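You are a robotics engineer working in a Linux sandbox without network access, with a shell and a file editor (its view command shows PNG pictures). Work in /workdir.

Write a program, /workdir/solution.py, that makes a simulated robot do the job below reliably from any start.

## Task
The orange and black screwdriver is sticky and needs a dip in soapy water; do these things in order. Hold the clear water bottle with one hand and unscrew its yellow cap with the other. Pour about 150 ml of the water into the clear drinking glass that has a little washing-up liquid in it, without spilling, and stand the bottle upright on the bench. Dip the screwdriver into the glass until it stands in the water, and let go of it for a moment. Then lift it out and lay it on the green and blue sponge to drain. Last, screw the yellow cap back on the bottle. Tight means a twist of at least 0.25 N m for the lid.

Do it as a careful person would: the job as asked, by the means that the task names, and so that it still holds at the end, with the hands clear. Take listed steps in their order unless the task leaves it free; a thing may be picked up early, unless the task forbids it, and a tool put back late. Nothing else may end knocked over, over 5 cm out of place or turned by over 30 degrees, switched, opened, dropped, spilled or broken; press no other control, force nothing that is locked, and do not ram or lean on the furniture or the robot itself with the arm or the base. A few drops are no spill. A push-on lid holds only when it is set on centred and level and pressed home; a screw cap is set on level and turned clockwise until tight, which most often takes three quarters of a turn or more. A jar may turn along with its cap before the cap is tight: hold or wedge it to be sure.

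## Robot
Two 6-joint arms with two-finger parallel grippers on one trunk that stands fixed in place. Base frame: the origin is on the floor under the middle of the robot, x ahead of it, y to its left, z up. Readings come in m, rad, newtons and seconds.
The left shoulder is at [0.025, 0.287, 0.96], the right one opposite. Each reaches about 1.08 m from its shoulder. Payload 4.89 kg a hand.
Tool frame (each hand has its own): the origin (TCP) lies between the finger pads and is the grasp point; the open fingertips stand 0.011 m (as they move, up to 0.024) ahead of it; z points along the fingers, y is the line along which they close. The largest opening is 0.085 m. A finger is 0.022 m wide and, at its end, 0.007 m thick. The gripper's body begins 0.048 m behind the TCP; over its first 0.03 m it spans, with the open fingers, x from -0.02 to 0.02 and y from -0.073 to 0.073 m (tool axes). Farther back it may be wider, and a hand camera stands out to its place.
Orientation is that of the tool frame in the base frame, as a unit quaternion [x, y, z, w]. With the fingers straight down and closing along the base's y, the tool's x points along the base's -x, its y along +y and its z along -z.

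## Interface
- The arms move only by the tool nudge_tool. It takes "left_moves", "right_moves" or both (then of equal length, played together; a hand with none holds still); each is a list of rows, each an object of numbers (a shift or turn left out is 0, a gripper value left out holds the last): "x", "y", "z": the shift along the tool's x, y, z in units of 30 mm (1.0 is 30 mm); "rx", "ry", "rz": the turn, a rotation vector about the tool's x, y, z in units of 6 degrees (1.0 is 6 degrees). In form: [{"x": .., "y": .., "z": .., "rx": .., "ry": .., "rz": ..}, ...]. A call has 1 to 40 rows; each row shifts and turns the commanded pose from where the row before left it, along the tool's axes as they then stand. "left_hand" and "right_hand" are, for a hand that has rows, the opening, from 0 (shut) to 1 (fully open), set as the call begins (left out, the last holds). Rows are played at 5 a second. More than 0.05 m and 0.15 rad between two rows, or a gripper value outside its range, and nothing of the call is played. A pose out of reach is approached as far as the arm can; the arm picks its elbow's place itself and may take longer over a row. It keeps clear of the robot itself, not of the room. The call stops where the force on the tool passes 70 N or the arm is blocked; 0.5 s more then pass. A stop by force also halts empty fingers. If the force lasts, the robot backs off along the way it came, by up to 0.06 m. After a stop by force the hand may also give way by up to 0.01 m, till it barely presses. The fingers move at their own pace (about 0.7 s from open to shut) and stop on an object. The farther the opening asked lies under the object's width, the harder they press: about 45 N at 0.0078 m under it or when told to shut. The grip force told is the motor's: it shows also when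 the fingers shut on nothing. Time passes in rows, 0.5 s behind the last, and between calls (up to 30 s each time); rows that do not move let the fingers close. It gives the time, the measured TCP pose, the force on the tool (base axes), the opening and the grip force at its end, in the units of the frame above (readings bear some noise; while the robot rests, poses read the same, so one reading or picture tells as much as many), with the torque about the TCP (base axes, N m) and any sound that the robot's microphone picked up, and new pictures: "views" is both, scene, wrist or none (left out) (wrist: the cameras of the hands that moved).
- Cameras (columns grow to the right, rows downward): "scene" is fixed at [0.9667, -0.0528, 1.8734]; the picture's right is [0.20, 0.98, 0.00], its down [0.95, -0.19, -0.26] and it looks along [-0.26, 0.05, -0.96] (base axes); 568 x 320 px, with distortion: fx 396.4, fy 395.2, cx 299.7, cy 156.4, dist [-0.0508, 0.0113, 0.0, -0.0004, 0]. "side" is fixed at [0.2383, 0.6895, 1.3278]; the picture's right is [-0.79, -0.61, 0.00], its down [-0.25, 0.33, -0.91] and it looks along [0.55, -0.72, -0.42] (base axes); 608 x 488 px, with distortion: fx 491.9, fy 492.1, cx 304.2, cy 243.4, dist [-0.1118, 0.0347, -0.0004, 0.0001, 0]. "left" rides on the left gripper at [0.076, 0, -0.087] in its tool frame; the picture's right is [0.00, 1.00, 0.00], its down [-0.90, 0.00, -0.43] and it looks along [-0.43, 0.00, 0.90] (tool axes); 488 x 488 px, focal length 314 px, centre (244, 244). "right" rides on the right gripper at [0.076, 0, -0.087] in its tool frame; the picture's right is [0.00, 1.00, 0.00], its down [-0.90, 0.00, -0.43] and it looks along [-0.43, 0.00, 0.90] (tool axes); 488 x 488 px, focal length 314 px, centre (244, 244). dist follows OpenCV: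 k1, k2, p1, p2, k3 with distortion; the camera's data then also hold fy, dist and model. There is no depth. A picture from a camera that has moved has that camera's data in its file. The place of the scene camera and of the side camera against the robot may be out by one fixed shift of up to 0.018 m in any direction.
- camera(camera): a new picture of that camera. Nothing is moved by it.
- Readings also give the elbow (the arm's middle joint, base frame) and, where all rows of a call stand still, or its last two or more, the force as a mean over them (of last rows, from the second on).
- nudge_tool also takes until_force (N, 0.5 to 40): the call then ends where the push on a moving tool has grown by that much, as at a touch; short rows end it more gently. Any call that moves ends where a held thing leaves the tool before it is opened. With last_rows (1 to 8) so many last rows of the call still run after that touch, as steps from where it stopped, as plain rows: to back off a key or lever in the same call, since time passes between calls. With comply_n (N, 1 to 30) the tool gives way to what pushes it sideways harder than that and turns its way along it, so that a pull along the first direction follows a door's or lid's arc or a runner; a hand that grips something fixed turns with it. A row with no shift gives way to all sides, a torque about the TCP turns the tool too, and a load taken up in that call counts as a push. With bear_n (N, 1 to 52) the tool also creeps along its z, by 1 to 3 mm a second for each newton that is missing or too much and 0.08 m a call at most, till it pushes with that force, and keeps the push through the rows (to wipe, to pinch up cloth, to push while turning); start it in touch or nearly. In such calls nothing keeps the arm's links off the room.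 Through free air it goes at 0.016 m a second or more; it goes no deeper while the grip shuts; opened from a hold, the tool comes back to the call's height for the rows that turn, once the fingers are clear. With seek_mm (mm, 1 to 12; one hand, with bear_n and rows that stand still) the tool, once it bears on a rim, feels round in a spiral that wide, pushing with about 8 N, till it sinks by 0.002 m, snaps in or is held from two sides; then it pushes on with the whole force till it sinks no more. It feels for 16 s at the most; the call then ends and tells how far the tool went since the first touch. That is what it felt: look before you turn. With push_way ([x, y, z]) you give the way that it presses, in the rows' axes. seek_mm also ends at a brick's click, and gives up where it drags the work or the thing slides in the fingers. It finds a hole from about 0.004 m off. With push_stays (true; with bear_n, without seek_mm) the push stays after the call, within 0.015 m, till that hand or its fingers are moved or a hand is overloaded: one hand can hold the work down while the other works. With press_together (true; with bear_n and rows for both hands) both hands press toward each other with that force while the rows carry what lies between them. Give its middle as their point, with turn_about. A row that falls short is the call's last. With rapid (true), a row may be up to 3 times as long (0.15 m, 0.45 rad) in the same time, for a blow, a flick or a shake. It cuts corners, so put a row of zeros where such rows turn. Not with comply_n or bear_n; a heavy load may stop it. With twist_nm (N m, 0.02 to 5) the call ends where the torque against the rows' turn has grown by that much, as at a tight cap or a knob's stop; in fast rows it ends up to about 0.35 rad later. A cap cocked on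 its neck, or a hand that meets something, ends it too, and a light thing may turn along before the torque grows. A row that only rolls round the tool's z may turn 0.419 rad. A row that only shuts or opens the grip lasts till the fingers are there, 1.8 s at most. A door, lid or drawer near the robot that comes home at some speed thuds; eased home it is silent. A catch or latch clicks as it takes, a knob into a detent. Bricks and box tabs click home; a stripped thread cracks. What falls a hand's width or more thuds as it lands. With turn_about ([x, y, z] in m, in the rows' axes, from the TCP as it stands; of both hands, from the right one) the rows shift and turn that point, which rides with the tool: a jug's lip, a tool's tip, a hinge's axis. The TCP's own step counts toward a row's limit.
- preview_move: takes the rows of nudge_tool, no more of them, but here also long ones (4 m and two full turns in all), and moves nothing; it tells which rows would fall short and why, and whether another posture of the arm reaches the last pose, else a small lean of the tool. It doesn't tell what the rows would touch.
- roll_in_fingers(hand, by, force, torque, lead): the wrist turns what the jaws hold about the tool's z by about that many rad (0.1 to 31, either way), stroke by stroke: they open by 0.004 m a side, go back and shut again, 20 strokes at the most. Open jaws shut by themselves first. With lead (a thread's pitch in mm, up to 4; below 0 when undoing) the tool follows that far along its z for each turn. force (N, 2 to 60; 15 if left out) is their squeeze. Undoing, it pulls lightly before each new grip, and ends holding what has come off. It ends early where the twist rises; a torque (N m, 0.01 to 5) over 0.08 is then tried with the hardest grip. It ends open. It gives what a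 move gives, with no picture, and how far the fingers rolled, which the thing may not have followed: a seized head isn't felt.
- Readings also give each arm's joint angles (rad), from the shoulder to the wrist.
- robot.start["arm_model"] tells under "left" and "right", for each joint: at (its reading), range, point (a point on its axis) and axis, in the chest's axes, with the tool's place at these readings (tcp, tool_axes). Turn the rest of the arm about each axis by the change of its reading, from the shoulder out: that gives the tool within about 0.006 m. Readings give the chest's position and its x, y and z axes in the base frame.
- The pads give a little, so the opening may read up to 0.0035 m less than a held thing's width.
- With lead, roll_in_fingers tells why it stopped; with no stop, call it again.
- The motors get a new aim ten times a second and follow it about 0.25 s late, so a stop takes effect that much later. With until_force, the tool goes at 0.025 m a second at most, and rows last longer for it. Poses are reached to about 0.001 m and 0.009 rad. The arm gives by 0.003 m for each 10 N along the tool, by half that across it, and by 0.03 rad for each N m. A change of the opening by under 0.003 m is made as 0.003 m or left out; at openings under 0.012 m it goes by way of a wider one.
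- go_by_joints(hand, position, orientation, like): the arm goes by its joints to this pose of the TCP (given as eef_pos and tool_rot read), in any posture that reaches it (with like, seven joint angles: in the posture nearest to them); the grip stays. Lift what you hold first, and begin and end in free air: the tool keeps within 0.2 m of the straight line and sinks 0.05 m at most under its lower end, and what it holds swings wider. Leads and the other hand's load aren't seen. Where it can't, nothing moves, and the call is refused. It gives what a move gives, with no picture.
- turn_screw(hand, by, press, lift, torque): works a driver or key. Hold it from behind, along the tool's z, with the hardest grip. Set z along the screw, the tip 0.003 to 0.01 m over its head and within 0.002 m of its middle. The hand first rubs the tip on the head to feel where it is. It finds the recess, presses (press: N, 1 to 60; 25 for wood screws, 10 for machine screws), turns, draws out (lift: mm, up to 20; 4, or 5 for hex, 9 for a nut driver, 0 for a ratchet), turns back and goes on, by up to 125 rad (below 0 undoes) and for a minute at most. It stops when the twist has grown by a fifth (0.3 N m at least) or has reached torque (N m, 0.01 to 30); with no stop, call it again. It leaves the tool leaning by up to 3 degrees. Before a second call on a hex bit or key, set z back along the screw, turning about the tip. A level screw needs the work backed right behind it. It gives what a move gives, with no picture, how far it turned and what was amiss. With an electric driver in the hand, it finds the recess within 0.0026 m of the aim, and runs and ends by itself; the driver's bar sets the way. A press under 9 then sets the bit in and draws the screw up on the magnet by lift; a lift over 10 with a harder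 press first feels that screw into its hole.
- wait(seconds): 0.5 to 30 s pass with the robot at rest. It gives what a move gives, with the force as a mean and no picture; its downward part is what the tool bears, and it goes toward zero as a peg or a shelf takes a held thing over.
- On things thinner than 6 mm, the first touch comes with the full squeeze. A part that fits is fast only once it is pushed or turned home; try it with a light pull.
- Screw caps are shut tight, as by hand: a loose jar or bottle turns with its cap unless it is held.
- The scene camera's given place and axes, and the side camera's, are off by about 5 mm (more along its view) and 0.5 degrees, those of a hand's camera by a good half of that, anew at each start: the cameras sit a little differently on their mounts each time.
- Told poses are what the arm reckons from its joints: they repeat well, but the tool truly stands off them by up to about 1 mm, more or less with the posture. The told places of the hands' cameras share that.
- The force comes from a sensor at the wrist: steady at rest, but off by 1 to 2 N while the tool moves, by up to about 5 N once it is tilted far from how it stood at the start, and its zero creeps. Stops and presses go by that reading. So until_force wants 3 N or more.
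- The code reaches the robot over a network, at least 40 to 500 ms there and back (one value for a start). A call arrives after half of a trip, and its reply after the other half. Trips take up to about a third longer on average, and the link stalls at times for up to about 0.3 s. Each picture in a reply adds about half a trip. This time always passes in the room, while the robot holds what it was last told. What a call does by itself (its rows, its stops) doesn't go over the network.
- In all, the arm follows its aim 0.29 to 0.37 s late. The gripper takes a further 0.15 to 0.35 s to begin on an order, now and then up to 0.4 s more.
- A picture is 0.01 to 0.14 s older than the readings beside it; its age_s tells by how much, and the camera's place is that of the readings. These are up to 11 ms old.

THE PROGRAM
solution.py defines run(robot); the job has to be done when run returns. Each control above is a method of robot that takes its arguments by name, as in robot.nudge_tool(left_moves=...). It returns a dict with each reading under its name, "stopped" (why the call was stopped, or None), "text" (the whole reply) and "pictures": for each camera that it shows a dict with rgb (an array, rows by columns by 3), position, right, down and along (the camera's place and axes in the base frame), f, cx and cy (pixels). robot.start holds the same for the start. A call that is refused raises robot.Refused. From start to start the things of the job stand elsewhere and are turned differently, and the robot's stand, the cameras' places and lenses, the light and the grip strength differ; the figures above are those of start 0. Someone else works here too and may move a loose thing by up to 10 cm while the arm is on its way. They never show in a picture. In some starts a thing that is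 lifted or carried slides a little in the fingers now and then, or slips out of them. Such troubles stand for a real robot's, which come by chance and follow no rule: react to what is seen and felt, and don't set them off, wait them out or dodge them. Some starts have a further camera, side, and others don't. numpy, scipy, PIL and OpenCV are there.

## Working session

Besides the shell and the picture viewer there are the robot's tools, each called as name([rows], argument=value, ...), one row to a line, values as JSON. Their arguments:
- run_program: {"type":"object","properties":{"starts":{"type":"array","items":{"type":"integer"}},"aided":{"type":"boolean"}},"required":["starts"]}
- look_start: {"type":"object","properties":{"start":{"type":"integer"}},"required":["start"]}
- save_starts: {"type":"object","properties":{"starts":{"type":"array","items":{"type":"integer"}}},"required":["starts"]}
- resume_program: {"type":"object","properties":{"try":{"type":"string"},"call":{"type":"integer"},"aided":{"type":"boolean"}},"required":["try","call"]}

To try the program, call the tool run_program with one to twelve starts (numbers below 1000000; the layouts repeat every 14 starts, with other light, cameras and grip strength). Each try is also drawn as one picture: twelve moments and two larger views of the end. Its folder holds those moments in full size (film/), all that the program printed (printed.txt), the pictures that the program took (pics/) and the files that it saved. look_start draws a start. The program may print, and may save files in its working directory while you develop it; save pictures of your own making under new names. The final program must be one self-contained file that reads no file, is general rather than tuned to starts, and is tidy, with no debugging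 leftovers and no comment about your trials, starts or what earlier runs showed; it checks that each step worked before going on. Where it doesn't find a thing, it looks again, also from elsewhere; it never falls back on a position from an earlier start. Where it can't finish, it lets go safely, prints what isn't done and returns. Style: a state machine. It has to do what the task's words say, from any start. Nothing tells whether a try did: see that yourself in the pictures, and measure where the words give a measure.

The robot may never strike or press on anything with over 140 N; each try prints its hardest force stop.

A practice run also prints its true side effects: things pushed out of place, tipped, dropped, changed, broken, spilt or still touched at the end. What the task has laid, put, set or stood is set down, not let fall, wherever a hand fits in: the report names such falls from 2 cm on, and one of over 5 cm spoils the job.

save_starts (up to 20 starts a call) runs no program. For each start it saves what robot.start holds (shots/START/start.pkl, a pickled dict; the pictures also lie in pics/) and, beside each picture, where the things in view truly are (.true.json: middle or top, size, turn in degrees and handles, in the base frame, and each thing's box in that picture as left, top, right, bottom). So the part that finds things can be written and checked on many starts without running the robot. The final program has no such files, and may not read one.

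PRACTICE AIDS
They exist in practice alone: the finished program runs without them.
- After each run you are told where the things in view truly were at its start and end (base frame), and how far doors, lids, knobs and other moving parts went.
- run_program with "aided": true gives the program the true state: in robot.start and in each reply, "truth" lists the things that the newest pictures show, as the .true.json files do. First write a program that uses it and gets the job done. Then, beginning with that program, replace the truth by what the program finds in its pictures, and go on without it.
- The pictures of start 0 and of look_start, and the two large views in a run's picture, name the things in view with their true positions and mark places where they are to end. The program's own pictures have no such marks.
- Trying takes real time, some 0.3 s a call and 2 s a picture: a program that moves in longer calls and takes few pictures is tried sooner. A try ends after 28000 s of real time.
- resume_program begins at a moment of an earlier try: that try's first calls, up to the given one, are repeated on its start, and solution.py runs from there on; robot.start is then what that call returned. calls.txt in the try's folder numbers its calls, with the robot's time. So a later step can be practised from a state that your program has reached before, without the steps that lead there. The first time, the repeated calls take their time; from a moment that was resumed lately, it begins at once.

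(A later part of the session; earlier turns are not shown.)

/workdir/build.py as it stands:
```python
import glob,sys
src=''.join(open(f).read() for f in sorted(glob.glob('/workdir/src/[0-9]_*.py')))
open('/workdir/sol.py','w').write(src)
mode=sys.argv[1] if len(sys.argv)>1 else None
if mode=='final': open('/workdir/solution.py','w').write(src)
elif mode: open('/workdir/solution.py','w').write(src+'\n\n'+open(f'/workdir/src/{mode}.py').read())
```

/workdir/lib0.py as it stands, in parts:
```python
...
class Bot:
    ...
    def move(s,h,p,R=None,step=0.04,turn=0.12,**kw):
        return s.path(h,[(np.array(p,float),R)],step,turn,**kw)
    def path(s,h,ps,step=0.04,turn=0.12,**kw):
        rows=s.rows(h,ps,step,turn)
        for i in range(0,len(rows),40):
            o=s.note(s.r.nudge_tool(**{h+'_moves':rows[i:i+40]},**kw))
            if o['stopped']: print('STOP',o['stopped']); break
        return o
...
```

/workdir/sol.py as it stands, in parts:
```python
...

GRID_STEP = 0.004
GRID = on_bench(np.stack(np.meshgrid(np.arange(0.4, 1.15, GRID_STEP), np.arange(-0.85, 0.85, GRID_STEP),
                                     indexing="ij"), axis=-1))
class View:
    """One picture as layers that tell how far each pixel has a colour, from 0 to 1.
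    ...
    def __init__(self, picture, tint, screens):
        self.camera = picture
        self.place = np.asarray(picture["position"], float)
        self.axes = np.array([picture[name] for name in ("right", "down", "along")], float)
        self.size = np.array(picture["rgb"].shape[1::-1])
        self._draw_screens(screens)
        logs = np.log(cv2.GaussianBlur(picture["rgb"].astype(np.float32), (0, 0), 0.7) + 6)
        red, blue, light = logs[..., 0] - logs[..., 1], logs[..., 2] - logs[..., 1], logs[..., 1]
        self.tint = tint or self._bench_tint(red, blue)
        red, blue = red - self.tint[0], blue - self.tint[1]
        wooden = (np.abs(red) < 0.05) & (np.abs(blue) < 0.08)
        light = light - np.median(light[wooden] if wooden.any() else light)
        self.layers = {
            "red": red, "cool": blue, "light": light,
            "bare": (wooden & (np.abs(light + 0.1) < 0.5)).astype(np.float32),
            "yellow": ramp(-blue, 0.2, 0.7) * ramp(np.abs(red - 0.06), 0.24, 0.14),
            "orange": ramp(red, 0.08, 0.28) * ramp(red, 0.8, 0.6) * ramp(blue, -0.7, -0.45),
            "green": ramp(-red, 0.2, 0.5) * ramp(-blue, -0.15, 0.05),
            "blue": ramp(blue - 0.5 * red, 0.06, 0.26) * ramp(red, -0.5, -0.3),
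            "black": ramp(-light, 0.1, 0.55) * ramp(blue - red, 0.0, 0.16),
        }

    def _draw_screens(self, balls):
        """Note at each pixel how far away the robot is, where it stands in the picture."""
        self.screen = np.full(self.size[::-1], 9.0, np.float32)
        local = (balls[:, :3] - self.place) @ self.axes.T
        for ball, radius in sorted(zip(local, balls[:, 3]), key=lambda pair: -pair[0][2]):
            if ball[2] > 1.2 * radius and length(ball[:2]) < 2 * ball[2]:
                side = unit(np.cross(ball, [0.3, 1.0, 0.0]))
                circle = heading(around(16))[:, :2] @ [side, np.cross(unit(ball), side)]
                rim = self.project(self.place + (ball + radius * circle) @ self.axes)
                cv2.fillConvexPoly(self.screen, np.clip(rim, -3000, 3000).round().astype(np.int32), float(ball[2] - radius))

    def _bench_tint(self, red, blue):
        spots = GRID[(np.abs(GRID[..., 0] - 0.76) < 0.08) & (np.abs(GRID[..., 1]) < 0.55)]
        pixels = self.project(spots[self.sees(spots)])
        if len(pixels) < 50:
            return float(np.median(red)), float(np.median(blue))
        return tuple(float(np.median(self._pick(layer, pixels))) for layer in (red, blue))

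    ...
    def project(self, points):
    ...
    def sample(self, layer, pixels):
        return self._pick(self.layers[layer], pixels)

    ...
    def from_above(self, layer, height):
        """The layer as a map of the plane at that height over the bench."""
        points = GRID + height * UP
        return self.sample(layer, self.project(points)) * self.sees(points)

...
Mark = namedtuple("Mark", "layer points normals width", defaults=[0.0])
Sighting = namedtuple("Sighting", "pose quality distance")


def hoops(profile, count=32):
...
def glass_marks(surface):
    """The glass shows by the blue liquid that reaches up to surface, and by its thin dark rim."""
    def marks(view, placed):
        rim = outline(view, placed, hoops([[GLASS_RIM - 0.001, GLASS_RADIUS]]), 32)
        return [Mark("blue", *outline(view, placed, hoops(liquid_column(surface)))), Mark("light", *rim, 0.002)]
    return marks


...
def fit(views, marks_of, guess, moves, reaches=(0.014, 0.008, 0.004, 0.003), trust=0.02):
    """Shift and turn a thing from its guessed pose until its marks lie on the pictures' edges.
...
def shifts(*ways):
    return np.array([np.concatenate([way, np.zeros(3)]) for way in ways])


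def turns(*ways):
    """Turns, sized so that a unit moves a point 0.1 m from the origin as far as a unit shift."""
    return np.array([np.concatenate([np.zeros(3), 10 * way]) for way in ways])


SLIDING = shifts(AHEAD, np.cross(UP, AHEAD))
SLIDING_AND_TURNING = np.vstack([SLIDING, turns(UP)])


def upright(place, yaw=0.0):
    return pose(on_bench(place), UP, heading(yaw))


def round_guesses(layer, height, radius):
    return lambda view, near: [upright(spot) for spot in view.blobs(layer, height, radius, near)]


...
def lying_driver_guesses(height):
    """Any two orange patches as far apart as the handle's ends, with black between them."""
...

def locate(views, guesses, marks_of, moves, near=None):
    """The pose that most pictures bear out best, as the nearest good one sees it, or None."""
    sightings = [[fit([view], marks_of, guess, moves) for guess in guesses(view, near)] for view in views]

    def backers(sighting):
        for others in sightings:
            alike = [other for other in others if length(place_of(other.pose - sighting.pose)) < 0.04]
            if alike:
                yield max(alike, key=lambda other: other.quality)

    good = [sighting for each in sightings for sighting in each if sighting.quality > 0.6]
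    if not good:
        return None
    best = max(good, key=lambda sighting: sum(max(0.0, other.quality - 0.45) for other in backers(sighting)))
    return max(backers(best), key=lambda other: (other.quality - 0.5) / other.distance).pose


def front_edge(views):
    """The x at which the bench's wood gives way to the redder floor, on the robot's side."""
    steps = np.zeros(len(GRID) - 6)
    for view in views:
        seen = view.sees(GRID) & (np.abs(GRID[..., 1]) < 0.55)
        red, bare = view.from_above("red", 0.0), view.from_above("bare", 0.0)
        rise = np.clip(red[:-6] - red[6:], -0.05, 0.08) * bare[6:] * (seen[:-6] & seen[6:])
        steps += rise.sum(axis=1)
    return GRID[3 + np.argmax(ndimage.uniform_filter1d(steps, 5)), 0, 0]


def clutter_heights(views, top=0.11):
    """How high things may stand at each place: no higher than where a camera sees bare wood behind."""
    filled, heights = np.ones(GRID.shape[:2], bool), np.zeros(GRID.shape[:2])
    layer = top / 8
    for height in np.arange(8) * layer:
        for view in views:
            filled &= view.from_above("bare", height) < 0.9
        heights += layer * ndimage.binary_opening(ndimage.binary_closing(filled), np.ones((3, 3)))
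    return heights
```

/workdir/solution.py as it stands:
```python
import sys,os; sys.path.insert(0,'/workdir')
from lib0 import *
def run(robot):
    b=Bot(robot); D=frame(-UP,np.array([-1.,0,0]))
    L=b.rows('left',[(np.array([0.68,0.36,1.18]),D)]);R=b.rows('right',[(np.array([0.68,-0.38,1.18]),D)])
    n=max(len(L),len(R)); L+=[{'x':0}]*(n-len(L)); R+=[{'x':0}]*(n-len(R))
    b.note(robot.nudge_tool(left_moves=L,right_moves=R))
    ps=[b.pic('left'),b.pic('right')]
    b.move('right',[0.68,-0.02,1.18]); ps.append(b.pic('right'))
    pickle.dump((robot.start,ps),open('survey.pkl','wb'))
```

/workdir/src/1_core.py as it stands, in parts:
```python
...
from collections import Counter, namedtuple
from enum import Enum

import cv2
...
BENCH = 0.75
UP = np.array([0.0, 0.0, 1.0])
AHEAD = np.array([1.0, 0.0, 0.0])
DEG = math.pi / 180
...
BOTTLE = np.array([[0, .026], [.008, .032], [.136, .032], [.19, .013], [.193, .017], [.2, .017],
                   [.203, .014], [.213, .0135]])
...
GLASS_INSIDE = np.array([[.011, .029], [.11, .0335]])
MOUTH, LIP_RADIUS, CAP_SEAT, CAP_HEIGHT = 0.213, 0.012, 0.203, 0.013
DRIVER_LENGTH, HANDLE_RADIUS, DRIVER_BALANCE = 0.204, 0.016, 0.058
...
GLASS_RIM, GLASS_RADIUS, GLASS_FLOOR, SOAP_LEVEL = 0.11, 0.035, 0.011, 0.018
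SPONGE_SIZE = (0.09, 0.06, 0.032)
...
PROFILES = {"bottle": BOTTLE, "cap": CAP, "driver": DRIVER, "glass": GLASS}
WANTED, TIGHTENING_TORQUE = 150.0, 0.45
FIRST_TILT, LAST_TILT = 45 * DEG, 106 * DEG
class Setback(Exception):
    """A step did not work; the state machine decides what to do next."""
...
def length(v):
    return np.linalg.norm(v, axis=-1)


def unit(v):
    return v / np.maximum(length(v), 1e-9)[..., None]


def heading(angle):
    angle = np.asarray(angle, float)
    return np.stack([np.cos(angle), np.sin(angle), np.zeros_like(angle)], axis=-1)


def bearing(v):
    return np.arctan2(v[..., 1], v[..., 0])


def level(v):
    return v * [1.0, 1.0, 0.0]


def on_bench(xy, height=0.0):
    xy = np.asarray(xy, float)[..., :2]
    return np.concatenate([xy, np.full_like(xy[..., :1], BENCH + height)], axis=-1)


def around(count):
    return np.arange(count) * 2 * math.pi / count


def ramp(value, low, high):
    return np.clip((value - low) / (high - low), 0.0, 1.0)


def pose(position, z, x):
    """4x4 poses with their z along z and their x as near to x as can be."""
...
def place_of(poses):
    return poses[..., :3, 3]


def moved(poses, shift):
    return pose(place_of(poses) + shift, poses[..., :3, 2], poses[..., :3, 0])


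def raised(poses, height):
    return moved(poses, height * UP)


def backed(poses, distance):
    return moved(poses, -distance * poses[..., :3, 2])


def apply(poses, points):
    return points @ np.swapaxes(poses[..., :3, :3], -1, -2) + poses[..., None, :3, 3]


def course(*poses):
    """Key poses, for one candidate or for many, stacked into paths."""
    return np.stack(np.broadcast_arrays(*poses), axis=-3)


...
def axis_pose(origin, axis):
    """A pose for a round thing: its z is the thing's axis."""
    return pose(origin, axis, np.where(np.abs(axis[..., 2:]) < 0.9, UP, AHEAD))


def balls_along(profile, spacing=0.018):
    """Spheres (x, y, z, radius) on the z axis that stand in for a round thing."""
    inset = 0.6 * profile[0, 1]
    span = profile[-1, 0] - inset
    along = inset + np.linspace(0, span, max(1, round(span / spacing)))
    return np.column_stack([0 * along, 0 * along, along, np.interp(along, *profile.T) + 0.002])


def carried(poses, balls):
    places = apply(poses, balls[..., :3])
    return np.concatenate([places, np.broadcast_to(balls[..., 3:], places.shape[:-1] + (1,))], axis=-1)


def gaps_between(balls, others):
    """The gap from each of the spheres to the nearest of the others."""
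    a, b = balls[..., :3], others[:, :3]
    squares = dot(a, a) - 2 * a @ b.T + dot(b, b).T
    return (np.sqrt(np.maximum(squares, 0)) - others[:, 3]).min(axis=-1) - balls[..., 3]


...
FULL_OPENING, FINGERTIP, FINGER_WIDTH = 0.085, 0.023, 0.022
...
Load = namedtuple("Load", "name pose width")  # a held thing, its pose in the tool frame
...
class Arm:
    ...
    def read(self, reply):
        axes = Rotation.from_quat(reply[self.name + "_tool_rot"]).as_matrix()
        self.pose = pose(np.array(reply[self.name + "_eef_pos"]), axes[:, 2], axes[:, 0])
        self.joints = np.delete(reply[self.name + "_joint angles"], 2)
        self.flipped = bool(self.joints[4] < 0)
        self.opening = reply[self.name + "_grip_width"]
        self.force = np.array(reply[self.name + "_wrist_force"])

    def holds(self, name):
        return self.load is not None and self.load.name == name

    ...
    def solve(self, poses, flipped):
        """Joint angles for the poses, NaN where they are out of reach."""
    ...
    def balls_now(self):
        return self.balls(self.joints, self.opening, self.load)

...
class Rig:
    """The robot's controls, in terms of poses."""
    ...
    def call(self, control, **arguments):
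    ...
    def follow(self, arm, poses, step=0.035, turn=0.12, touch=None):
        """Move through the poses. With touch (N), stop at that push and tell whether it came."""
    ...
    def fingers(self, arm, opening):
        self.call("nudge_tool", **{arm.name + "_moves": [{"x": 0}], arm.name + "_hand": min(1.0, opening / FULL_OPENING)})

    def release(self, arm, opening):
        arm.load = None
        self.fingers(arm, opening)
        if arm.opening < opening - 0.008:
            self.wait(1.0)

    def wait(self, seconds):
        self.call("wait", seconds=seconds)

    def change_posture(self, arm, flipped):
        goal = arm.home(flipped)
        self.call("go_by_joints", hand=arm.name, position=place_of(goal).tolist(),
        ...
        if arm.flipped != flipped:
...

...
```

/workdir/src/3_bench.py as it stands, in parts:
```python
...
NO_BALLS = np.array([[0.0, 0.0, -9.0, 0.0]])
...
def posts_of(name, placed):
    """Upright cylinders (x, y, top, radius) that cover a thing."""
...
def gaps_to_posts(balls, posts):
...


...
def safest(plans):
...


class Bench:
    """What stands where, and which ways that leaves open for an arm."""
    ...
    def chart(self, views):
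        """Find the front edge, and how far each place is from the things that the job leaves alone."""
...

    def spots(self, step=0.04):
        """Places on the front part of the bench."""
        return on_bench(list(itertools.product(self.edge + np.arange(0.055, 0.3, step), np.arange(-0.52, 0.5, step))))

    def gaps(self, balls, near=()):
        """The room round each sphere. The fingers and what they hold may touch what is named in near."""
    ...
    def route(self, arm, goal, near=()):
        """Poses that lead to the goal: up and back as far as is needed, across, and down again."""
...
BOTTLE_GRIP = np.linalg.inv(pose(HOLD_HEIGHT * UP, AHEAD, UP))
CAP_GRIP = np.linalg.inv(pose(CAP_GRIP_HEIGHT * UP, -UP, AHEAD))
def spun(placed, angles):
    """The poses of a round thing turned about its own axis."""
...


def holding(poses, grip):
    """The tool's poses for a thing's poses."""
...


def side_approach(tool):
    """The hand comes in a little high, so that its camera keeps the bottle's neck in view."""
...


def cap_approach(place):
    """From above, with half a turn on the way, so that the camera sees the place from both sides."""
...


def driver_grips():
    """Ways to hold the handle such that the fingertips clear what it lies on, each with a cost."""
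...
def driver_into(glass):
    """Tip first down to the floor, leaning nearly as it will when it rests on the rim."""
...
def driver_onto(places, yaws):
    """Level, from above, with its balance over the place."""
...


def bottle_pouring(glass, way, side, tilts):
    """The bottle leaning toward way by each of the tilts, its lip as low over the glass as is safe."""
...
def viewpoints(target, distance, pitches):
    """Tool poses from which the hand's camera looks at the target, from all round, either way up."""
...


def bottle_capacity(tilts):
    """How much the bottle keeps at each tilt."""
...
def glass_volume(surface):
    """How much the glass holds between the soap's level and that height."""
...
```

```bash
cd /workdir && python3 - <<'E'
p='/workdir/src/2_sight.py'; s=open(p).read()
a=s.index("    def _draw_screens"); b=s.index("    def _bench_tint")
s=s[:a]+'''    def depths_of(self, balls):
        """For each pixel, how far away the nearest of the spheres is that covers it."""
        depths = np.full(self.size[::-1], FAR, np.float32)
        local = (balls[:, :3] - self.place) @ self.axes.T
        for ball, radius in sorted(zip(local, balls[:, 3]), key=lambda pair: -pair[0][2]):
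            if ball[2] > 1.2 * radius and length(ball[:2]) < 2 * ball[2]:
                side = unit(np.cross(ball, [0.3, 1.0, 0.0]))
                circle = heading(around(16))[:, :2] @ [side, np.cross(unit(ball), side)]
                rim = self.project(self.place + (ball + radius * circle) @ self.axes)
                cv2.fillConvexPoly(depths, np.clip(rim, -3000, 3000).round().astype(np.int32), float(ball[2] - radius))
        return depths

'''+s[b:]
s=s.replace("        self._draw_screens(screens)\n","        self.screen = self.depths_of(screens)\n")
s=s.replace("GRID_STEP = 0.004\n","GRID_STEP, FAR = 0.004, 9.0\n")
s=s.replace('''        self.layers = {
            "red": red''','''        green = ramp(-red, 0.2, 0.5) * ramp(-blue, -0.15, 0.05)
        self.layers = {
            "red": red''')
s=s.replace('''"green": ramp(-red, 0.2, 0.5) * ramp(-blue, -0.15, 0.05),''','''"green": green,''')
s=s.replace('''ramp(blue - red, 0.0, 0.16),''','''ramp(blue - red, 0.0, 0.16) * (1 - green),''')
a=s.index("def locate("); b=s.index("def front_edge")
s=s[:a]+'''def standing_driver_guesses(glass):
    leans = heading(around(12))
    axes = -math.cos(22 * DEG) * UP - math.sin(22 * DEG) * leans
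    tips = place_of(glass) + GLASS_FLOOR * UP - 0.021 * leans
    return lambda view, near: list(axis_pose(tips - DRIVER_LENGTH * axes, axes))


def locate(views, guesses, marks_of, moves, last=None):
    """The pose that the pictures bear out best, or None. If the last one is given, look only near it."""
    near = None if last is None else place_of(last)
    sightings = [[fit([view], marks_of, guess, moves) for guess in guesses(view, near) + [last] if guess is not None]
                 for view in views]

    def backers(sighting):
        for view, others in zip(views, sightings):
            alike = [other for other in others if length(place_of(other.pose - sighting.pose)) < 0.04]
            if alike:
                yield view, max(alike, key=lambda other: other.quality)

    good = [sighting for each in sightings for sighting in each if sighting.quality > SURE]
    if not good:
        return None
    best = max(good, key=lambda sighting: sum(max(0.0, other.quality - 0.45) for _, other in backers(sighting)))
    witnesses = [(view, other) for view, other in backers(best) if other.quality > SURE - 0.1]
    best = max((other for _, other in witnesses), key=lambda other: (other.quality - 0.4) / other.distance)
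    close = [view for view, other in witnesses if other.distance < 1.6 * best.distance]
    return fit(close, marks_of, best.pose, moves).pose if len(close) > 1 else best.pose


def water_level(before, after, glass, known):
    """How high the water stands: up to where the glass's far wall has changed its look."""
    heights = np.arange(known - 0.004, GLASS_RIM - 0.01, 0.0005)
    arc = heading(bearing(place_of(glass) - after.place) + np.linspace(-1.2, 1.2, 25))
    wall = place_of(glass) + np.interp(heights, *GLASS_INSIDE.T)[:, None, None] * arc + heights[:, None, None] * UP
    red, cool, light = (after.sample(layer, after.project(wall)) - before.sample(layer, before.project(wall))
                        for layer in ("red", "cool", "light"))
    change = ramp(np.sqrt(red ** 2 + cool ** 2 + (0.4 * light) ** 2), 0.04, 0.2).mean(axis=1)
    steps = -ndimage.gaussian_filter1d(change, 3, order=1, mode="nearest") * 3 * math.sqrt(2 * math.pi)
    return max(known, heights[np.argmax(steps)]) if steps.max() > 0.2 else known


'''+s[b:]
s=s.replace('Sighting = namedtuple("Sighting", "pose quality distance")\n','Sighting = namedtuple("Sighting", "pose quality distance")\nSURE = 0.6\n')
s=s.replace('''SLIDING_AND_TURNING = np.vstack([SLIDING, turns(UP)])
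''','''SLIDING_AND_TURNING = np.vstack([SLIDING, turns(UP)])
LEANING = np.vstack([SLIDING, shifts(0.3 * UP), turns(AHEAD, np.cross(UP, AHEAD))])
''')
a=s.index("def clutter_heights")
s=s[:a]+'''def clutter_heights(views, things, top=0.11):
    """How high other things may stand at each place: no higher than where bare wood shows behind."""
    balls = np.vstack([carried(placed, balls_along(PROFILES[name], 0.008)) + [0, 0, 0, 0.004] if name in PROFILES
                       else [[*place_of(placed) + 0.016 * UP, 0.06]] for name, placed in things.items()])
    for view in views:
        view.layers["known"] = (view.depths_of(balls) < FAR).astype(np.float32)
        view.layers["unknown"] = 1 - view.layers["known"]
    filled, heights = np.ones(GRID.shape[:2], bool), np.zeros(GRID.shape[:2])
    for height in np.arange(8) * top / 8:
        bare, known, unknown = (np.max([view.from_above(layer, height) for view in views], axis=0)
                                for layer in ("bare", "known", "unknown"))
        filled &= (bare < 0.9) & ((unknown > 0.5) | (known < 0.5))
        heights += top / 8 * ndimage.binary_opening(ndimage.binary_closing(filled), np.ones((3, 3)))
    return heights


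class Eyes:
    """Takes the pictures, and keeps each camera's tint and how far it sits off its told place."""

    def __init__(self, rig):
        self.rig = rig
        self.tints, self.offsets = {}, {}

    def view(self, camera):
        picture = dict(self.rig.picture(camera))
        axes = np.array([picture[name] for name in ("right", "down", "along")])
        picture["position"] = picture["position"] + self.offsets.get(camera, np.zeros(3)) @ axes
        screens = np.vstack([arm.balls(arm.joints, arm.opening, None) for arm in self.rig.arms])
        view = View(picture, self.tints.get(camera), screens)
        self.tints[camera] = view.tint
        return view

    def correct(self, camera, view, shift):
        """Note that the camera truly stood off by this shift when it took the view."""
        self.offsets[camera] = self.offsets.get(camera, np.zeros(3)) + view.axes @ shift


'''
open(p,'w').write(s)
E
cat > src/4_job.py <<'E'
# ---------------------------------------------------------------- the job

class State(Enum):
    """Each state's value names the method of Job that carries it out."""
    SURVEY = "survey"
    SEARCH = "search"
    HOLD_BOTTLE = "hold_bottle"
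    UNSCREW = "unscrew"
    PUT_CAP_DOWN = "put_cap_down"
    POUR = "pour"
    STAND_BOTTLE = "stand_bottle"
    TAKE_DRIVER = "take_driver"
    DIP = "dip"
    DRAIN = "drain"
    TAKE_CAP = "take_cap"
    SCREW_ON = "screw_on"
    CLEAR_HANDS = "clear_hands"
    DONE = "done"


MOST_SETBACKS, MOST_VISITS = 5, 10
Transfer = namedtuple("Transfer", "risk pick grip place")


class Job:
    """The state machine. A state records what it has achieved once it has checked it, and the next
    state follows from that record, so a setback leads back to whichever step is still to be done."""

    def __init__(self, robot):
        self.rig = Rig(robot)
        self.eyes, self.bench = Eyes(self.rig), Bench(self.rig)
        self.things = self.bench.things
        self.holder, self.capper = self.rig.arms
        self.missing = {}  # name: the pose at which it was last known, or None
        self.driver_rest = "bench"
        self.surface = SOAP_LEVEL
        self.capped = True
        self.opened = self.poured = self.stood = self.dipped = self.drained = self.tight = self.clear = False

    def next_state(self):
        if self.bench.room is None:
            return State.SURVEY
        if self.missing:
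            return State.SEARCH
        if not self.poured:
            if not self.holder.holds("bottle"):
                return State.HOLD_BOTTLE
            if self.capped:
                return State.UNSCREW
            return State.PUT_CAP_DOWN if self.capper.holds("cap") else State.POUR
        if not self.drained:
            if self.holder.holds("bottle"):
                return State.STAND_BOTTLE
            if self.carrier() is None:
                return State.TAKE_DRIVER
            return State.DRAIN if self.dipped else State.DIP
        if not self.tight:
            if not self.holder.holds("bottle"):
                return State.HOLD_BOTTLE
            return State.SCREW_ON if self.capped or self.capper.holds("cap") else State.TAKE_CAP
        return State.DONE if self.clear else State.CLEAR_HANDS

    def run(self):
        setbacks, visits = Counter(), Counter()
        state = self.next_state()
        while state is not State.DONE and setbacks[state] < MOST_SETBACKS and visits[state] < MOST_VISITS:
            visits[state] += 1
            print(state.name)
            try:
                getattr(self, state.value)()
            except Setback as setback:
                setbacks[state] += 1
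                print(f"  setback: {setback}")
                self.recover(setback)
            state = self.next_state()
        if state is not State.DONE:
            self.let_go()
        self.report()

    def report(self):
        steps = {"unscrewing the cap": self.opened, "pouring the water": self.poured,
                 "standing the bottle down": self.stood, "dipping the screwdriver": self.dipped,
                 "laying the screwdriver on the sponge": self.drained, "screwing the cap on": self.tight,
                 "clearing the hands": self.clear}
        left = [step for step, done in steps.items() if not done]
        print("Not done: " + "; ".join(left) + "." if left
              else f"Done, with about {glass_volume(self.surface):.0f} ml poured.")

    def recover(self, setback):
        """Note what has fallen, and take the empty hands out of the way."""
        if isinstance(setback, Dropped):
            self.missing[setback.name] = None
            if setback.name == "driver":
                self.driver_rest = "bench"
        for arm in self.rig.arms:
            if arm.load is None:
                with suppress(Setback):
                    self.park(arm)

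    def let_go(self):
        """Set down whatever is held and take both hands away."""
        ways = {"bottle": self.stand_bottle, "cap": self.put_cap_down, "driver": self.put_driver_down}
        for arm in (self.capper, self.holder):
            with suppress(Setback):
                if arm.load is not None:
                    ways[arm.load.name]()
            with suppress(Setback):
                if arm.load is not None:
                    self.rig.follow(arm, raised(arm.pose, BENCH + 0.01 - arm.pose[2, 3]), step=0.005, touch=4)
                    self.rig.release(arm, FULL_OPENING)
                    self.rig.follow(arm, backed(arm.pose, 0.08))
            with suppress(Setback):
                self.park(arm)

    # ---- moving

    def carrier(self):
        return next((arm for arm in self.rig.arms if arm.holds("driver")), None)

    def held_pose(self, arm):
        return arm.pose @ arm.load.pose

    def go(self, arm, goal, flipped=None, near=()):
        if flipped is not None and flipped != arm.flipped:
            self.park(arm)
            self.rig.change_posture(arm, flipped)
        self.rig.follow(arm, self.bench.route(arm, goal, near), step=0.035 if arm.load is None else 0.02)

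    def park(self, arm):
        home = arm.home(arm.flipped)
        if length(place_of(home - arm.pose)) > 0.01:
            self.go(arm, home)

    def postures(self, arm):
        """The wrist postures open to the arm, each with the cost of getting into it."""
        return [(arm.flipped, 0.0)] + ([(not arm.flipped, 0.3)] if arm.load is None else [])

    def plan(self, arm, paths, opening, costs=0.0, **conditions):
        """The safest of the paths in any posture; a setback if none is free."""
        plan = safest(self.bench.plan(arm, flipped, paths, opening, arm.load, costs=costs + cost, **conditions)
                      for flipped, cost in self.postures(arm))
        if plan is None:
            raise Setback(f"there is no room for the {arm.name} hand")
        return plan

    def reach_for(self, name, plan, opening, helpers=()):
        """Follow an approach stop by stop, keeping it on the thing as the hand's camera sees it."""
        arm, planned = plan.arm, self.things[name]
        self.rig.fingers(arm, opening)
        self.go(arm, plan.path[0], plan.flipped)
        for stop in plan.path[1:]:
            try:
                self.confirm(name, [*helpers, self.eyes.view(arm.name)], planned)
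            except Setback:
                self.rig.follow(arm, plan.path[0])
                raise
            self.rig.follow(arm, self.things[name] @ np.linalg.inv(planned) @ stop, step=0.02)

    def grasp(self, arm, name, width, opening):
        """Shut the fingers on the thing; if its width is not felt, let go and back off."""
        self.rig.fingers(arm, 0.0)
        if not 0.75 * width < arm.opening < 1.15 * width:
            self.rig.release(arm, opening)
            self.rig.follow(arm, backed(arm.pose, 0.08), step=0.02)
            raise Setback(f"the fingers missed the {name}")
        placed = np.linalg.inv(arm.pose) @ self.things.pop(name)
        placed[1, 3] -= (placed[:3, 2] @ -place_of(placed) * placed[:3, 2] + place_of(placed))[1]
        arm.load = Load(name, placed, arm.opening)

    def set_down(self, arm, goal, way=-UP, force=4.0):
        """Bring the held thing to its goal by touch, coming along the given way."""
        if not (self.rig.follow(arm, moved(goal, -0.02 * way), step=0.005, touch=force + 1)
                or self.rig.follow(arm, moved(goal, 0.025 * way), step=0.002, touch=force)):
            self.rig.follow(arm, moved(goal, -0.04 * way), step=0.01)
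            raise Setback(f"the {arm.load.name} did not touch down")

    def put(self, arm, opening):
        """Open the fingers and leave the thing where it is."""
        self.things[arm.load.name] = self.held_pose(arm)
        self.rig.release(arm, opening)

    # ---- looking

    def appearance(self, name):
        """How the thing is recognised as it now is: first guesses, marks, and the ways it can move."""
        if name == "bottle":
            return round_guesses("yellow", CAP_SEAT, 0.016), capped_marks if self.capped else ring_marks, SLIDING
        if name == "cap":
            return round_guesses("yellow", CAP_HEIGHT / 2, 0.016), cap_marks, SLIDING
        if name == "glass":
            return round_guesses("blue", (GLASS_FLOOR + self.surface) / 2, 0.03), glass_marks(self.surface), SLIDING
        if name == "sponge":
            return sponge_guesses, sponge_marks, SLIDING_AND_TURNING
        if self.driver_rest == "glass":
            return standing_driver_guesses(self.things["glass"]), driver_marks, LEANING
        height = HANDLE_RADIUS + (SPONGE_SIZE[2] if self.driver_rest == "sponge" else 0.0)
        return lying_driver_guesses(height), driver_marks, SLIDING_AND_TURNING

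    def spot(self, name, views):
        """Update where the thing is from the views; if they do not show it, it is missing."""
        found = locate(views, *self.appearance(name), self.things[name])
        if found is None:
            self.missing[name] = self.things[name]
            raise Setback(f"the {name} is not to be seen where it was")
        self.things[name] = found
        return found

    def confirm(self, name, views, planned, slack=0.025):
        if length(place_of(self.spot(name, views) - planned)) > slack:
            raise Setback(f"the {name} is not where the plan had it")

    def glance(self):
        """Check from above whether anything has been moved."""
        view = self.eyes.view("scene")
        for name, placed in self.things.items():
            guesses, marks, moves = self.appearance(name)
            there = fit([view], marks, placed, moves)
            if there.quality < SURE and math.isfinite(there.distance) and moves is not LEANING:
                other = max((fit([view], marks, guess, moves) for guess in guesses(view, place_of(placed))),
                            key=lambda sighting: sighting.quality, default=there)
                if other.quality > max(SURE + 0.1, there.quality + 0.3):
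                    print(f"  the {name} has been moved")
                    self.things[name] = other.pose

    def look_at(self, arm, target, distance, pitches, across=None):
        """Take a view of the target from a free side, if asked from square to a given direction."""
        tools, alongs = viewpoints(target, distance, np.array(pitches) * DEG)
        sight_lines = np.insert(target + np.array([-0.7, -0.4])[:, None] * distance * alongs[:, None], 3, 0.015, axis=-1)
        behind = np.insert(on_bench(target + 0.11 * unit(level(alongs)), 0.04), 3, 0.01, axis=-1)[:, None]
        blocking = np.minimum(self.bench.gaps(sight_lines), gaps_between(sight_lines, self.rig.other(arm).balls_now()))
        costs = 2 * ramp(-blocking.min(axis=1), -0.03, 0.0) + 0.5 * ramp(-self.bench.gaps(behind)[:, 0], -0.03, 0.02)
        if across is not None:
            costs = costs + 1.5 * (alongs @ across) ** 2
        self.rig.fingers(arm, FULL_OPENING)
        plan = self.plan(arm, tools[:, None], FULL_OPENING, costs)
        self.go(arm, plan.path[0], plan.flipped)
        return self.eyes.view(arm.name)

    def inspect(self, arm, views):
        """Update how the held thing sits in the fingers, where it may have slid or swung."""
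        name, (ahead, across, along) = arm.load.name, arm.pose[:3, :3].T
        marks = {"bottle": self.appearance("bottle")[1], "cap": cap_marks, "driver": driver_marks}[name]
        placed = self.held_pose(arm)
        swing = np.concatenate([np.cross(across, place_of(placed - arm.pose)), across]) * 10
        moves = np.vstack([shifts(ahead, 0.5 * along), swing])
        slips = itertools.product((0, -0.018, 0.018), (0, -0.25, 0.25, -0.5, 0.5))
        for slide, angle in slips:
            slip = pose(np.zeros(3), np.array([math.sin(angle), 0.0, math.cos(angle)]), AHEAD)
            sighting = fit(views, marks, backed(arm.pose @ slip @ arm.load.pose, slide), moves)
            if sighting.quality > SURE:
                arm.load = arm.load._replace(pose=np.linalg.inv(arm.pose) @ sighting.pose)
                return True
        return False

    def overview(self, height):
        """Views of the whole bench from above, by each hand that is free."""
        views = []
        free = [arm for arm in self.rig.arms if arm.load is None]
        for arm in free:
            self.rig.fingers(arm, FULL_OPENING)
            for y in (0.37, 0.1) if len(free) == 2 else (0.37, 0.1, -0.12):
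                with suppress(Setback):
                    self.go(arm, pose(on_bench([0.68 - max(0.0, -y), y * arm.side], height), -UP, -AHEAD), False)
                    views.append(self.eyes.view(arm.name))
            self.park(arm)
        return views

    def sight_axis(self, name, plan):
        """Find a thing's axis from both sides on the way down to it, which cancels the camera's error."""
        arm, planned = plan.arm, self.things[name]
        self.go(arm, plan.path[0], plan.flipped)
        self.confirm(name, [self.eyes.view(arm.name)], planned)
        first = self.things[name]
        self.rig.follow(arm, moved(plan.path[:3], place_of(first - planned)), turn=0.14)
        view = self.eyes.view(arm.name)
        self.confirm(name, [view], first, slack=0.014)
        error = place_of(first - self.things[name]) / 2
        self.eyes.correct(arm.name, view, error)
        self.things[name] = moved(self.things[name], error)
        return moved(plan.path[-1], place_of(self.things[name] - planned))

    # ---- finding the things

    def survey(self):
        views = self.overview(0.43 - 0.03 * len(self.missing))
        scene = self.eyes.view("scene")
        self.missing, sights, errors = {}, [], []
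        for name in ("bottle", "glass", "sponge", "driver"):
            guesses, marks, moves = self.appearance(name)
            found = locate(views + [scene], guesses, marks, moves)
            if found is None:
                self.missing[name] = None
                continue
            self.things[name] = found
            seen = locate([scene], guesses, marks, moves, found)
            if seen is not None and length(place_of(found - seen)) < 0.03:
                ray = place_of(found) - scene.place
                sights += [[1, 0, -ray[0] / ray[2]], [0, 1, -ray[1] / ray[2]]]
                errors += list(place_of(found - seen)[:2])
        if self.missing:
            raise Setback("not found: " + ", ".join(self.missing))
        sights = np.reshape(sights, (-1, 3))
        self.eyes.correct("scene", scene, np.linalg.solve(sights.T @ sights + 0.02 * np.eye(3), sights.T @ errors))
        self.bench.chart(views)
        if self.things["bottle"][1, 3] < min(self.things["glass"][1, 3], -0.15):
            self.capper, self.holder = self.rig.arms

    def search(self):
        """Look for what has fallen or was not where it should be, from above and from several places."""
        views = self.overview(0.4) + [self.eyes.view("scene")]
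        for name, last in list(self.missing.items()):
            for rest in dict.fromkeys([self.driver_rest, "bench", "sponge", "glass"]) if name == "driver" else [self.driver_rest]:
                before, self.driver_rest = self.driver_rest, rest
                found = locate(views, *self.appearance(name), last if rest == before else None)
                if found is not None:
                    self.things[name] = found
                    del self.missing[name]
                    break
                self.driver_rest = before
        if self.missing:
            self.missing = dict.fromkeys(self.missing)
            raise Setback("not found: " + ", ".join(self.missing))

    # ---- the bottle and its cap

    def hold_bottle(self):
        """Take the bottle from the side, and have it stand where the other hand can work on its cap."""
        arm = self.holder
        self.park(self.capper)
        self.glance()
        tools = holding(upright(place_of(self.things["bottle"]), around(36)), BOTTLE_GRIP)
        self.reach_for("bottle", self.plan(arm, side_approach(tools), FULL_OPENING, near=["bottle"]), FULL_OPENING)
        self.grasp(arm, "bottle", 0.061, FULL_OPENING)
        self.reseat_bottle(release=False)
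        if self.capped or self.poured:
            plan = self.plan_bottle_stand(NO_BALLS)
            if length(place_of(plan.path[1] - arm.pose)) > 0.01:
                self.carry_bottle(plan)
                self.reseat_bottle(release=True)

    def reseat_bottle(self, release):
        """With the bottle standing, note it as upright in the fingers; first let it settle if asked."""
        arm = self.holder
        placed = upright(place_of(self.held_pose(arm)), bearing(arm.pose[:3, 2]))
        if release:
            self.put(arm, 0.075)
            self.grasp(arm, "bottle", 0.061, FULL_OPENING)
        arm.load = arm.load._replace(pose=np.linalg.inv(arm.pose) @ placed)

    def plan_bottle_stand(self, needed):
        """A place for the bottle that both hands reach and that leaves the needed spheres free."""
        arm, here = self.holder, self.held_pose(self.holder)
        spots = np.vstack([on_bench(place_of(here)), self.bench.spots()])
        body = carried(upright(spots), balls_along(BOTTLE))
        costs = (0.5 * np.exp(-self.bench.gaps(body, ["bench"])[:, 3:].min(axis=1) / 0.02)
                 + 3 * np.exp(-gaps_between(body, needed).min(axis=1) / 0.02)
                 + length(spots - spots[0]) + 0.3 * (np.arange(len(spots)) > 0))
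        plans = []
        for index in np.argsort(costs):
            if plans and costs[index] > safest(plans).risk:
                break
            above = self.bench.plan(self.capper, False, cap_approach(spots[index] + CAP_SEAT * UP), 0.05, others=NO_BALLS)
            if above is not None:
                standing = upright(spots[index], bearing(here[:3, 0]) + around(24))
                tools = holding(standing, arm.load.pose)
                paths = course(raised(tools, 0.025), tools)
                leaving = self.bench.plan(arm, arm.flipped, side_approach(tools), FULL_OPENING, others=above.balls)
                if leaving is not None:
                    plan = self.bench.plan(arm, arm.flipped, paths[leaving.index][None], arm.opening, arm.load, ["bench"],
                                           NO_BALLS, costs[index] + above.risk + leaving.risk)
                    plans += [plan] if plan else []
        if not plans:
            raise Setback("there is no place to stand the bottle")
        return safest(plans)

    def carry_bottle(self, plan):
        arm = self.holder
        self.rig.follow(arm, raised(arm.pose, max(0.0, plan.path[0][2, 3] - arm.pose[2, 3])), step=0.01)
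        self.go(arm, plan.path[0], near=["bench"])
        self.set_down(arm, plan.path[1], force=5.0)

    def above_neck(self, opening):
        """Bring the capping hand over the held bottle; gives the pose in which it grips a seated cap."""
        load, self.holder.load = self.holder.load, None
        self.things["bottle"] = self.holder.pose @ load.pose
        try:
            paths = cap_approach(place_of(self.things["bottle"]) + CAP_SEAT * UP)
            return self.sight_axis("bottle", self.plan(self.capper, paths, opening, near=["bottle"]))
        finally:
            self.missing.pop("bottle", None)
            self.holder.load = load._replace(pose=np.linalg.inv(self.holder.pose) @ self.things.pop("bottle"))

    def unscrew(self):
        arm = self.capper
        self.rig.fingers(arm, 0.06)
        self.rig.follow(arm, self.above_neck(0.06), step=0.015)
        reply = self.rig.call("roll_in_fingers", hand=arm.name, by=-14, force=40, torque=1.5, lead=-3)
        if "come off" not in (reply["stopped"] or "") or not 0.024 < arm.opening < 0.038:
            self.rig.release(arm, 0.06)
            self.rig.follow(arm, raised(arm.pose, 0.06))
            raise Setback("the cap has not come off")
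        self.capped, self.opened = False, True
        arm.load = Load("cap", CAP_GRIP, arm.opening)
        self.rig.follow(arm, raised(arm.pose, 0.06), step=0.01)

    def put_cap_down(self):
        arm = self.capper
        self.glance()
        spots = self.bench.spots()
        crowding = sum(np.exp(-gaps_to_posts(np.insert(spots, 3, 0.0, axis=1), posts_of(name, placed)) / 0.05)
                       for name, placed in self.things.items())
        resting = upright(spots[:, None], around(8)).reshape(-1, 4, 4)
        tools = holding(resting, arm.load.pose)
        costs = np.repeat(3 * crowding + np.exp(-(spots[:, 0] - self.bench.edge) / 0.05), 8)
        plan = self.plan(arm, course(raised(tools, 0.07), tools), 0.06, costs, near=["bench"])
        self.go(arm, plan.path[0])
        self.rig.follow(arm, raised(plan.path[1], 0.03), step=0.02)
        self.set_down(arm, plan.path[1])
        self.put(arm, 0.06)
        self.things["cap"] = upright(place_of(self.things["cap"]))
        self.rig.follow(arm, plan.path[0], step=0.02)
        self.spot("cap", [self.eyes.view(arm.name)])

    def take_cap(self):
        arm = self.capper
        self.glance()
        tools = holding(upright(place_of(self.things["cap"]), around(12)), CAP_GRIP)
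        paths = course(raised(tools, 0.12), raised(tools, 0.035), tools)
        self.reach_for("cap", self.plan(arm, paths, 0.06, near=["cap", "bench"]), 0.06)
        self.grasp(arm, "cap", 0.0316, 0.06)
        self.rig.follow(arm, raised(arm.pose, 0.07), step=0.015)

    def screw_on(self):
        arm = self.capper
        if not arm.holds("cap"):
            self.rig.fingers(arm, 0.06)
        seated = self.above_neck(0.06)
        if arm.holds("cap"):
            self.inspect(arm, [self.eyes.view(arm.name)])
            goal = moved(seated, level(place_of(arm.pose - self.held_pose(arm))) + 0.005 * UP)
            self.set_down(arm, goal)
            arm.load, self.capped = None, True
        else:
            self.rig.follow(arm, seated, step=0.015)
        reply = self.rig.call("roll_in_fingers", hand=arm.name, by=14, force=40, torque=TIGHTENING_TORQUE, lead=3)
        self.rig.release(arm, 0.06)
        self.rig.follow(arm, raised(arm.pose, 0.06), step=0.015)
        if not reply["stopped"]:
            raise Setback("the cap is not tight yet")
        self.tight = True

    # ---- pouring

    def pour(self):
        arm, watcher = self.holder, self.capper
        self.glance()
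        ways = list(itertools.product(heading(around(24)), (1, -1)))
        tilts = np.linspace(0, LAST_TILT, 9)
        paths = holding(np.array([bottle_pouring(self.things["glass"], *way, tilts) for way in ways]), arm.load.pose)
        way, side = ways[self.plan(arm, paths, arm.opening, near=["bench"], others=NO_BALLS).index]

        def tools_at(*angles):
            return holding(bottle_pouring(self.things["glass"], way, side, angles), arm.load.pose)

        planned, sweep = self.things["glass"], arm.balls(arm.solve(tools_at(*tilts), arm.flipped), arm.opening, arm.load)
        self.park(watcher)
        self.rig.follow(arm, raised(arm.pose, max(0.0, BENCH + 0.025 - self.held_pose(arm)[2, 3])), step=0.01)
        self.go(arm, tools_at(0.0)[0], near=["bench"])
        view = self.look_at(watcher, place_of(planned) + 0.08 * UP, 0.22, (22, 32), way, sweep.reshape(-1, 4))
        self.confirm("glass", [view], planned)
        tilt = 0.0
        try:
            for tilt in self.tilts_to_fill(view):
                self.rig.follow(arm, tools_at(*np.linspace(self.tilt(), tilt, 8)), step=0.012, turn=0.06)
        finally:
            if arm.load is not None:
                self.rig.follow(arm, tools_at(*np.linspace(tilt, 0.0, 24)), step=0.02, turn=0.1)
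        self.rig.wait(2.0)
        self.surface = water_level(view, self.eyes.view(watcher.name), self.things["glass"], SOAP_LEVEL)
        print(f"  {glass_volume(self.surface):.0f} ml are in the glass")
        if glass_volume(self.surface) < WANTED - 15:
            raise Setback("too little water is in the glass")
        self.poured = True

    def tilt(self):
        return math.acos(min(1.0, self.held_pose(self.holder)[2, 2]))

    def tilts_to_fill(self, before):
        """Yield ever greater tilts, each chosen from the level in the glass, until it holds enough."""
        angles = np.arange(FIRST_TILT, LAST_TILT, DEG)
        kept = bottle_capacity(angles)
        tilt, volume = FIRST_TILT, glass_volume(self.surface)
        while tilt < angles[-1]:
            yield tilt
            self.rig.wait(2.0)
            view = self.eyes.view(self.capper.name)
            self.inspect(self.holder, [view])
            self.surface = water_level(before, view, self.things["glass"], self.surface)
            rise, volume = glass_volume(self.surface) - volume, glass_volume(self.surface)
            if volume + 0.3 * rise > WANTED - 4:
                return
            portion = np.clip(0.7 * (WANTED - volume) - 0.3 * rise, 3.0, 35.0)
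            tilt = np.interp(portion - np.interp(tilt, angles, kept), -kept, angles)

    def stand_bottle(self):
        arm = self.holder
        self.park(self.capper)
        self.glance()
        self.carry_bottle(self.plan_bottle_stand(self.room_for_driver()))
        self.reseat_bottle(release=False)
        self.leave_bottle()
        self.stood = self.poured

    def leave_bottle(self):
        """Let go of the standing bottle, back off, and see that it stands."""
        arm = self.holder
        self.put(arm, FULL_OPENING)
        self.rig.follow(arm, side_approach(arm.pose)[1::-1], step=0.02)
        self.spot("bottle", [self.eyes.view(arm.name)])
        self.park(arm)

    # ---- the screwdriver

    def driver_goals(self, goal):
        """Paths of the screwdriver to a goal, what it may touch there, and the opening that frees it."""
        if goal == "glass":
            return driver_into(self.things["glass"]), ["glass", "bench"], FULL_OPENING
        if goal == "sponge":
            sponge = self.things["sponge"]
            yaws = bearing(sponge[:3, 0]) + np.array([0, 180, -15, 15, 165, 195]) * DEG
            return driver_onto(place_of(sponge)[None] + SPONGE_SIZE[2] * UP, yaws), ["sponge"], 0.055
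        return driver_onto(self.bench.spots(0.08), around(8)), ["bench"], 0.055

    def plan_place(self, arm, flipped, grip, goal, others=None):
        paths, near, opening = self.driver_goals(goal)
        tools = holding(paths, grip)
        tools = np.concatenate([tools, backed(tools[:, -1:], 0.08)], axis=1)
        return self.bench.plan(arm, flipped, tools, opening, Load("driver", grip, 0.0), near, others)

    def plan_transfer(self, placed, rest, goal):
        """The hand, posture and grip that take the screwdriver most safely from its rest to the goal."""
        standing = rest == "glass"
        poses = spun(placed, around(16)) if standing else placed[None]
        lift = -0.135 * placed[:3, 2] if standing else 0.09 * UP
        transfers = []
        for arm, flipped, (cost, grip) in itertools.product(self.rig.arms, (False, True), driver_grips()):
            tools = holding(poses, grip)
            paths = course(backed(tools, 0.11), backed(tools, 0.05), tools, moved(tools, lift / 2), moved(tools, lift))
            pick = self.bench.plan(arm, flipped, paths, FULL_OPENING if standing else 0.055, None, ["driver", "bench"],
                                   NO_BALLS, cost + 0.3 * (flipped != arm.flipped))
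            if pick is not None:
                with self.bench.without("driver"):
                    place = self.plan_place(arm, flipped, grip, goal, NO_BALLS)
                if place is not None:
                    transfers.append(Transfer(pick.risk + place.risk, pick, grip, place))
        return safest(transfers)

    def room_for_driver(self):
        """Spheres that the dip and the draining are likely to sweep."""
        dip = self.plan_transfer(self.things["driver"], "bench", "glass") if "driver" in self.things else None
        if dip is None:
            return NO_BALLS
        drain = self.plan_transfer(dip.place.path[2] @ dip.grip, "glass", "sponge")
        return np.vstack([plan.balls for transfer in (dip, drain) if transfer for plan in (transfer.pick, transfer.place)])

    def take_driver(self):
        for arm in self.rig.arms:
            self.park(arm)
        self.glance()
        placed, standing = self.things["driver"], self.driver_rest == "glass"
        transfer = (self.plan_transfer(placed, self.driver_rest, "sponge" if self.dipped else "glass")
                    or self.plan_transfer(placed, self.driver_rest, "bench"))
        if transfer is None:
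            raise Setback("there is no room to take the screwdriver")
        pick, opening = transfer.pick, FULL_OPENING if standing else 0.055
        self.reach_for("driver", pick._replace(path=pick.path[:3]), opening)
        self.grasp(pick.arm, "driver", 0.031, opening)
        lift = -0.135 * self.held_pose(pick.arm)[:3, 2] if standing else 0.09 * UP
        self.rig.follow(pick.arm, moved(pick.arm.pose, lift), step=0.012)
        if standing:
            self.rig.wait(2.0)

    def hover(self, goal):
        """Carry the screwdriver to the start of its way to the goal; None if this grip allows no way."""
        arm = self.carrier()
        plan = self.plan_place(arm, arm.flipped, arm.load.pose, goal)
        if plan is not None:
            self.go(arm, plan.path[0])
        return plan

    def dip(self):
        arm = self.carrier()
        watcher, planned = self.rig.other(arm), self.things["glass"]
        plan = self.hover("glass")
        if plan is None:
            return self.put_driver_down()
        standing = plan.path[2] @ arm.load.pose
        view = self.look_at(watcher, place_of(planned) + 0.16 * UP, 0.36, (15, 28, 40), arm.pose[:3, 2], plan.balls)
        self.confirm("glass", [view], planned)
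        if not self.inspect(arm, [view, self.eyes.view(arm.name)]):
            return self.put_driver_down()
        standing = moved(standing, place_of(self.things["glass"] - planned))
        standing = pose(place_of(standing), standing[:3, 2], self.held_pose(arm)[:3, 0])
        goal = holding(standing, arm.load.pose)
        self.rig.follow(arm, holding(backed(standing, 0.135), arm.load.pose), step=0.015)
        self.set_down(arm, goal, standing[:3, 2])
        if length(place_of(arm.pose - goal)) > 0.02:
            self.rig.follow(arm, holding(backed(standing, 0.135), arm.load.pose), step=0.015)
            raise Setback("the screwdriver did not reach the floor of the glass")
        self.put(arm, FULL_OPENING)
        self.driver_rest = "glass"
        self.rig.follow(arm, backed(arm.pose, 0.08), step=0.012)
        self.rig.wait(2.0)
        self.spot("driver", [self.eyes.view(each.name) for each in self.rig.arms])
        self.dipped = True

    def drain(self):
        arm, planned = self.carrier(), self.things["sponge"]
        plan = self.hover("sponge")
        if plan is None:
            return self.put_driver_down()
        lying = plan.path[2] @ arm.load.pose
        views = [self.eyes.view(arm.name), self.eyes.view("scene")]
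        self.confirm("sponge", views, planned)
        self.inspect(arm, views[:1])
        self.lay_driver(moved(lying, place_of(self.things["sponge"] - planned)), "sponge")
        balance = apply(self.things["driver"], DRIVER_BALANCE * UP[None])[0]
        if length(level(balance - place_of(self.things["sponge"]))) > 0.035:
            raise Setback("the screwdriver does not lie well on the sponge")
        self.drained = True
        self.park(arm)

    def put_driver_down(self):
        """Lay the screwdriver on the bench, from where it can be taken anew."""
        plan = self.hover("bench")
        if plan is None:
            raise Setback("there is no place to lay the screwdriver")
        self.lay_driver(plan.path[2] @ plan.arm.load.pose, "bench")

    def lay_driver(self, lying, rest):
        arm = self.carrier()
        goal = holding(lying, arm.load.pose)
        self.rig.follow(arm, raised(goal, 0.035), step=0.015)
        self.set_down(arm, goal, force=3.0)
        self.put(arm, 0.055)
        self.things["driver"], self.driver_rest = lying, rest
        self.rig.follow(arm, backed(arm.pose, 0.08), step=0.012)
        self.spot("driver", [self.eyes.view(arm.name)])

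    # ---- the end

    def clear_hands(self):
        self.park(self.capper)
        if self.holder.holds("bottle"):
            self.leave_bottle()
        self.clear = True


def run(robot):
    Job(robot).run()
E
python3 - <<'E'
p='/workdir/src/1_core.py'; s=open(p).read()
s=s.replace("from enum import Enum\n","from contextlib import contextmanager, suppress\nfrom enum import Enum\n")
open(p,'w').write(s)
p='/workdir/src/3_bench.py'; s=open(p).read()
s=s.replace('''    def spots(self''','''    @contextmanager
    def without(self, name):
        """Plan as if the thing had been picked up."""
        placed = self.things.pop(name)
        try:
            yield
        finally:
            self.things[name] = placed

    def spots(self''')
open(p,'w').write(s)
p='/workdir/src/4_job.py'; s=open(p).read()
s=s.replace("pitches, across=None):","pitches, across, needed):")
s=s.replace('''"""Take a view of the target from a free side, if asked from square to a given direction."""''','''"""Take a view of the target, from square to across if there is room, clear of the needed spheres."""''')
s=s.replace("gaps_between(sight_lines, self.rig.other(arm).balls_now()))","gaps_between(sight_lines, others))")
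s=s.replace('''        tools, alongs = viewpoints(''','''        others = np.vstack([needed, self.rig.other(arm).balls_now()])
        tools, alongs = viewpoints(''')
s=s.replace('''        if across is not None:
            costs = costs + 1.5 * (alongs @ across) ** 2
''','')
s=s.replace("plan = self.plan(arm, tools[:, None], FULL_OPENING, costs)","plan = self.plan(arm, tools[:, None], FULL_OPENING, costs + 1.5 * (alongs @ across) ** 2, others=others)")
open(p,'w').write(s)
E
python3 build.py && python3 -c "
from sol import *
a=np.arange(45,106,5); print(dict(zip(a.tolist(),bottle_capacity(a*DEG).round().tolist()))); print(glass_volume(0.068))"
```

```text
{45: 495.0, 50: 493.0, 55: 491.0, 60: 487.0, 65: 476.0, 70: 456.0, 75: 419.0, 80: 344.0, 85: 233.0, 90: 123.0, 95: 32.0, 100: 3.0, 105: 0.0}
145.75572734152442
```

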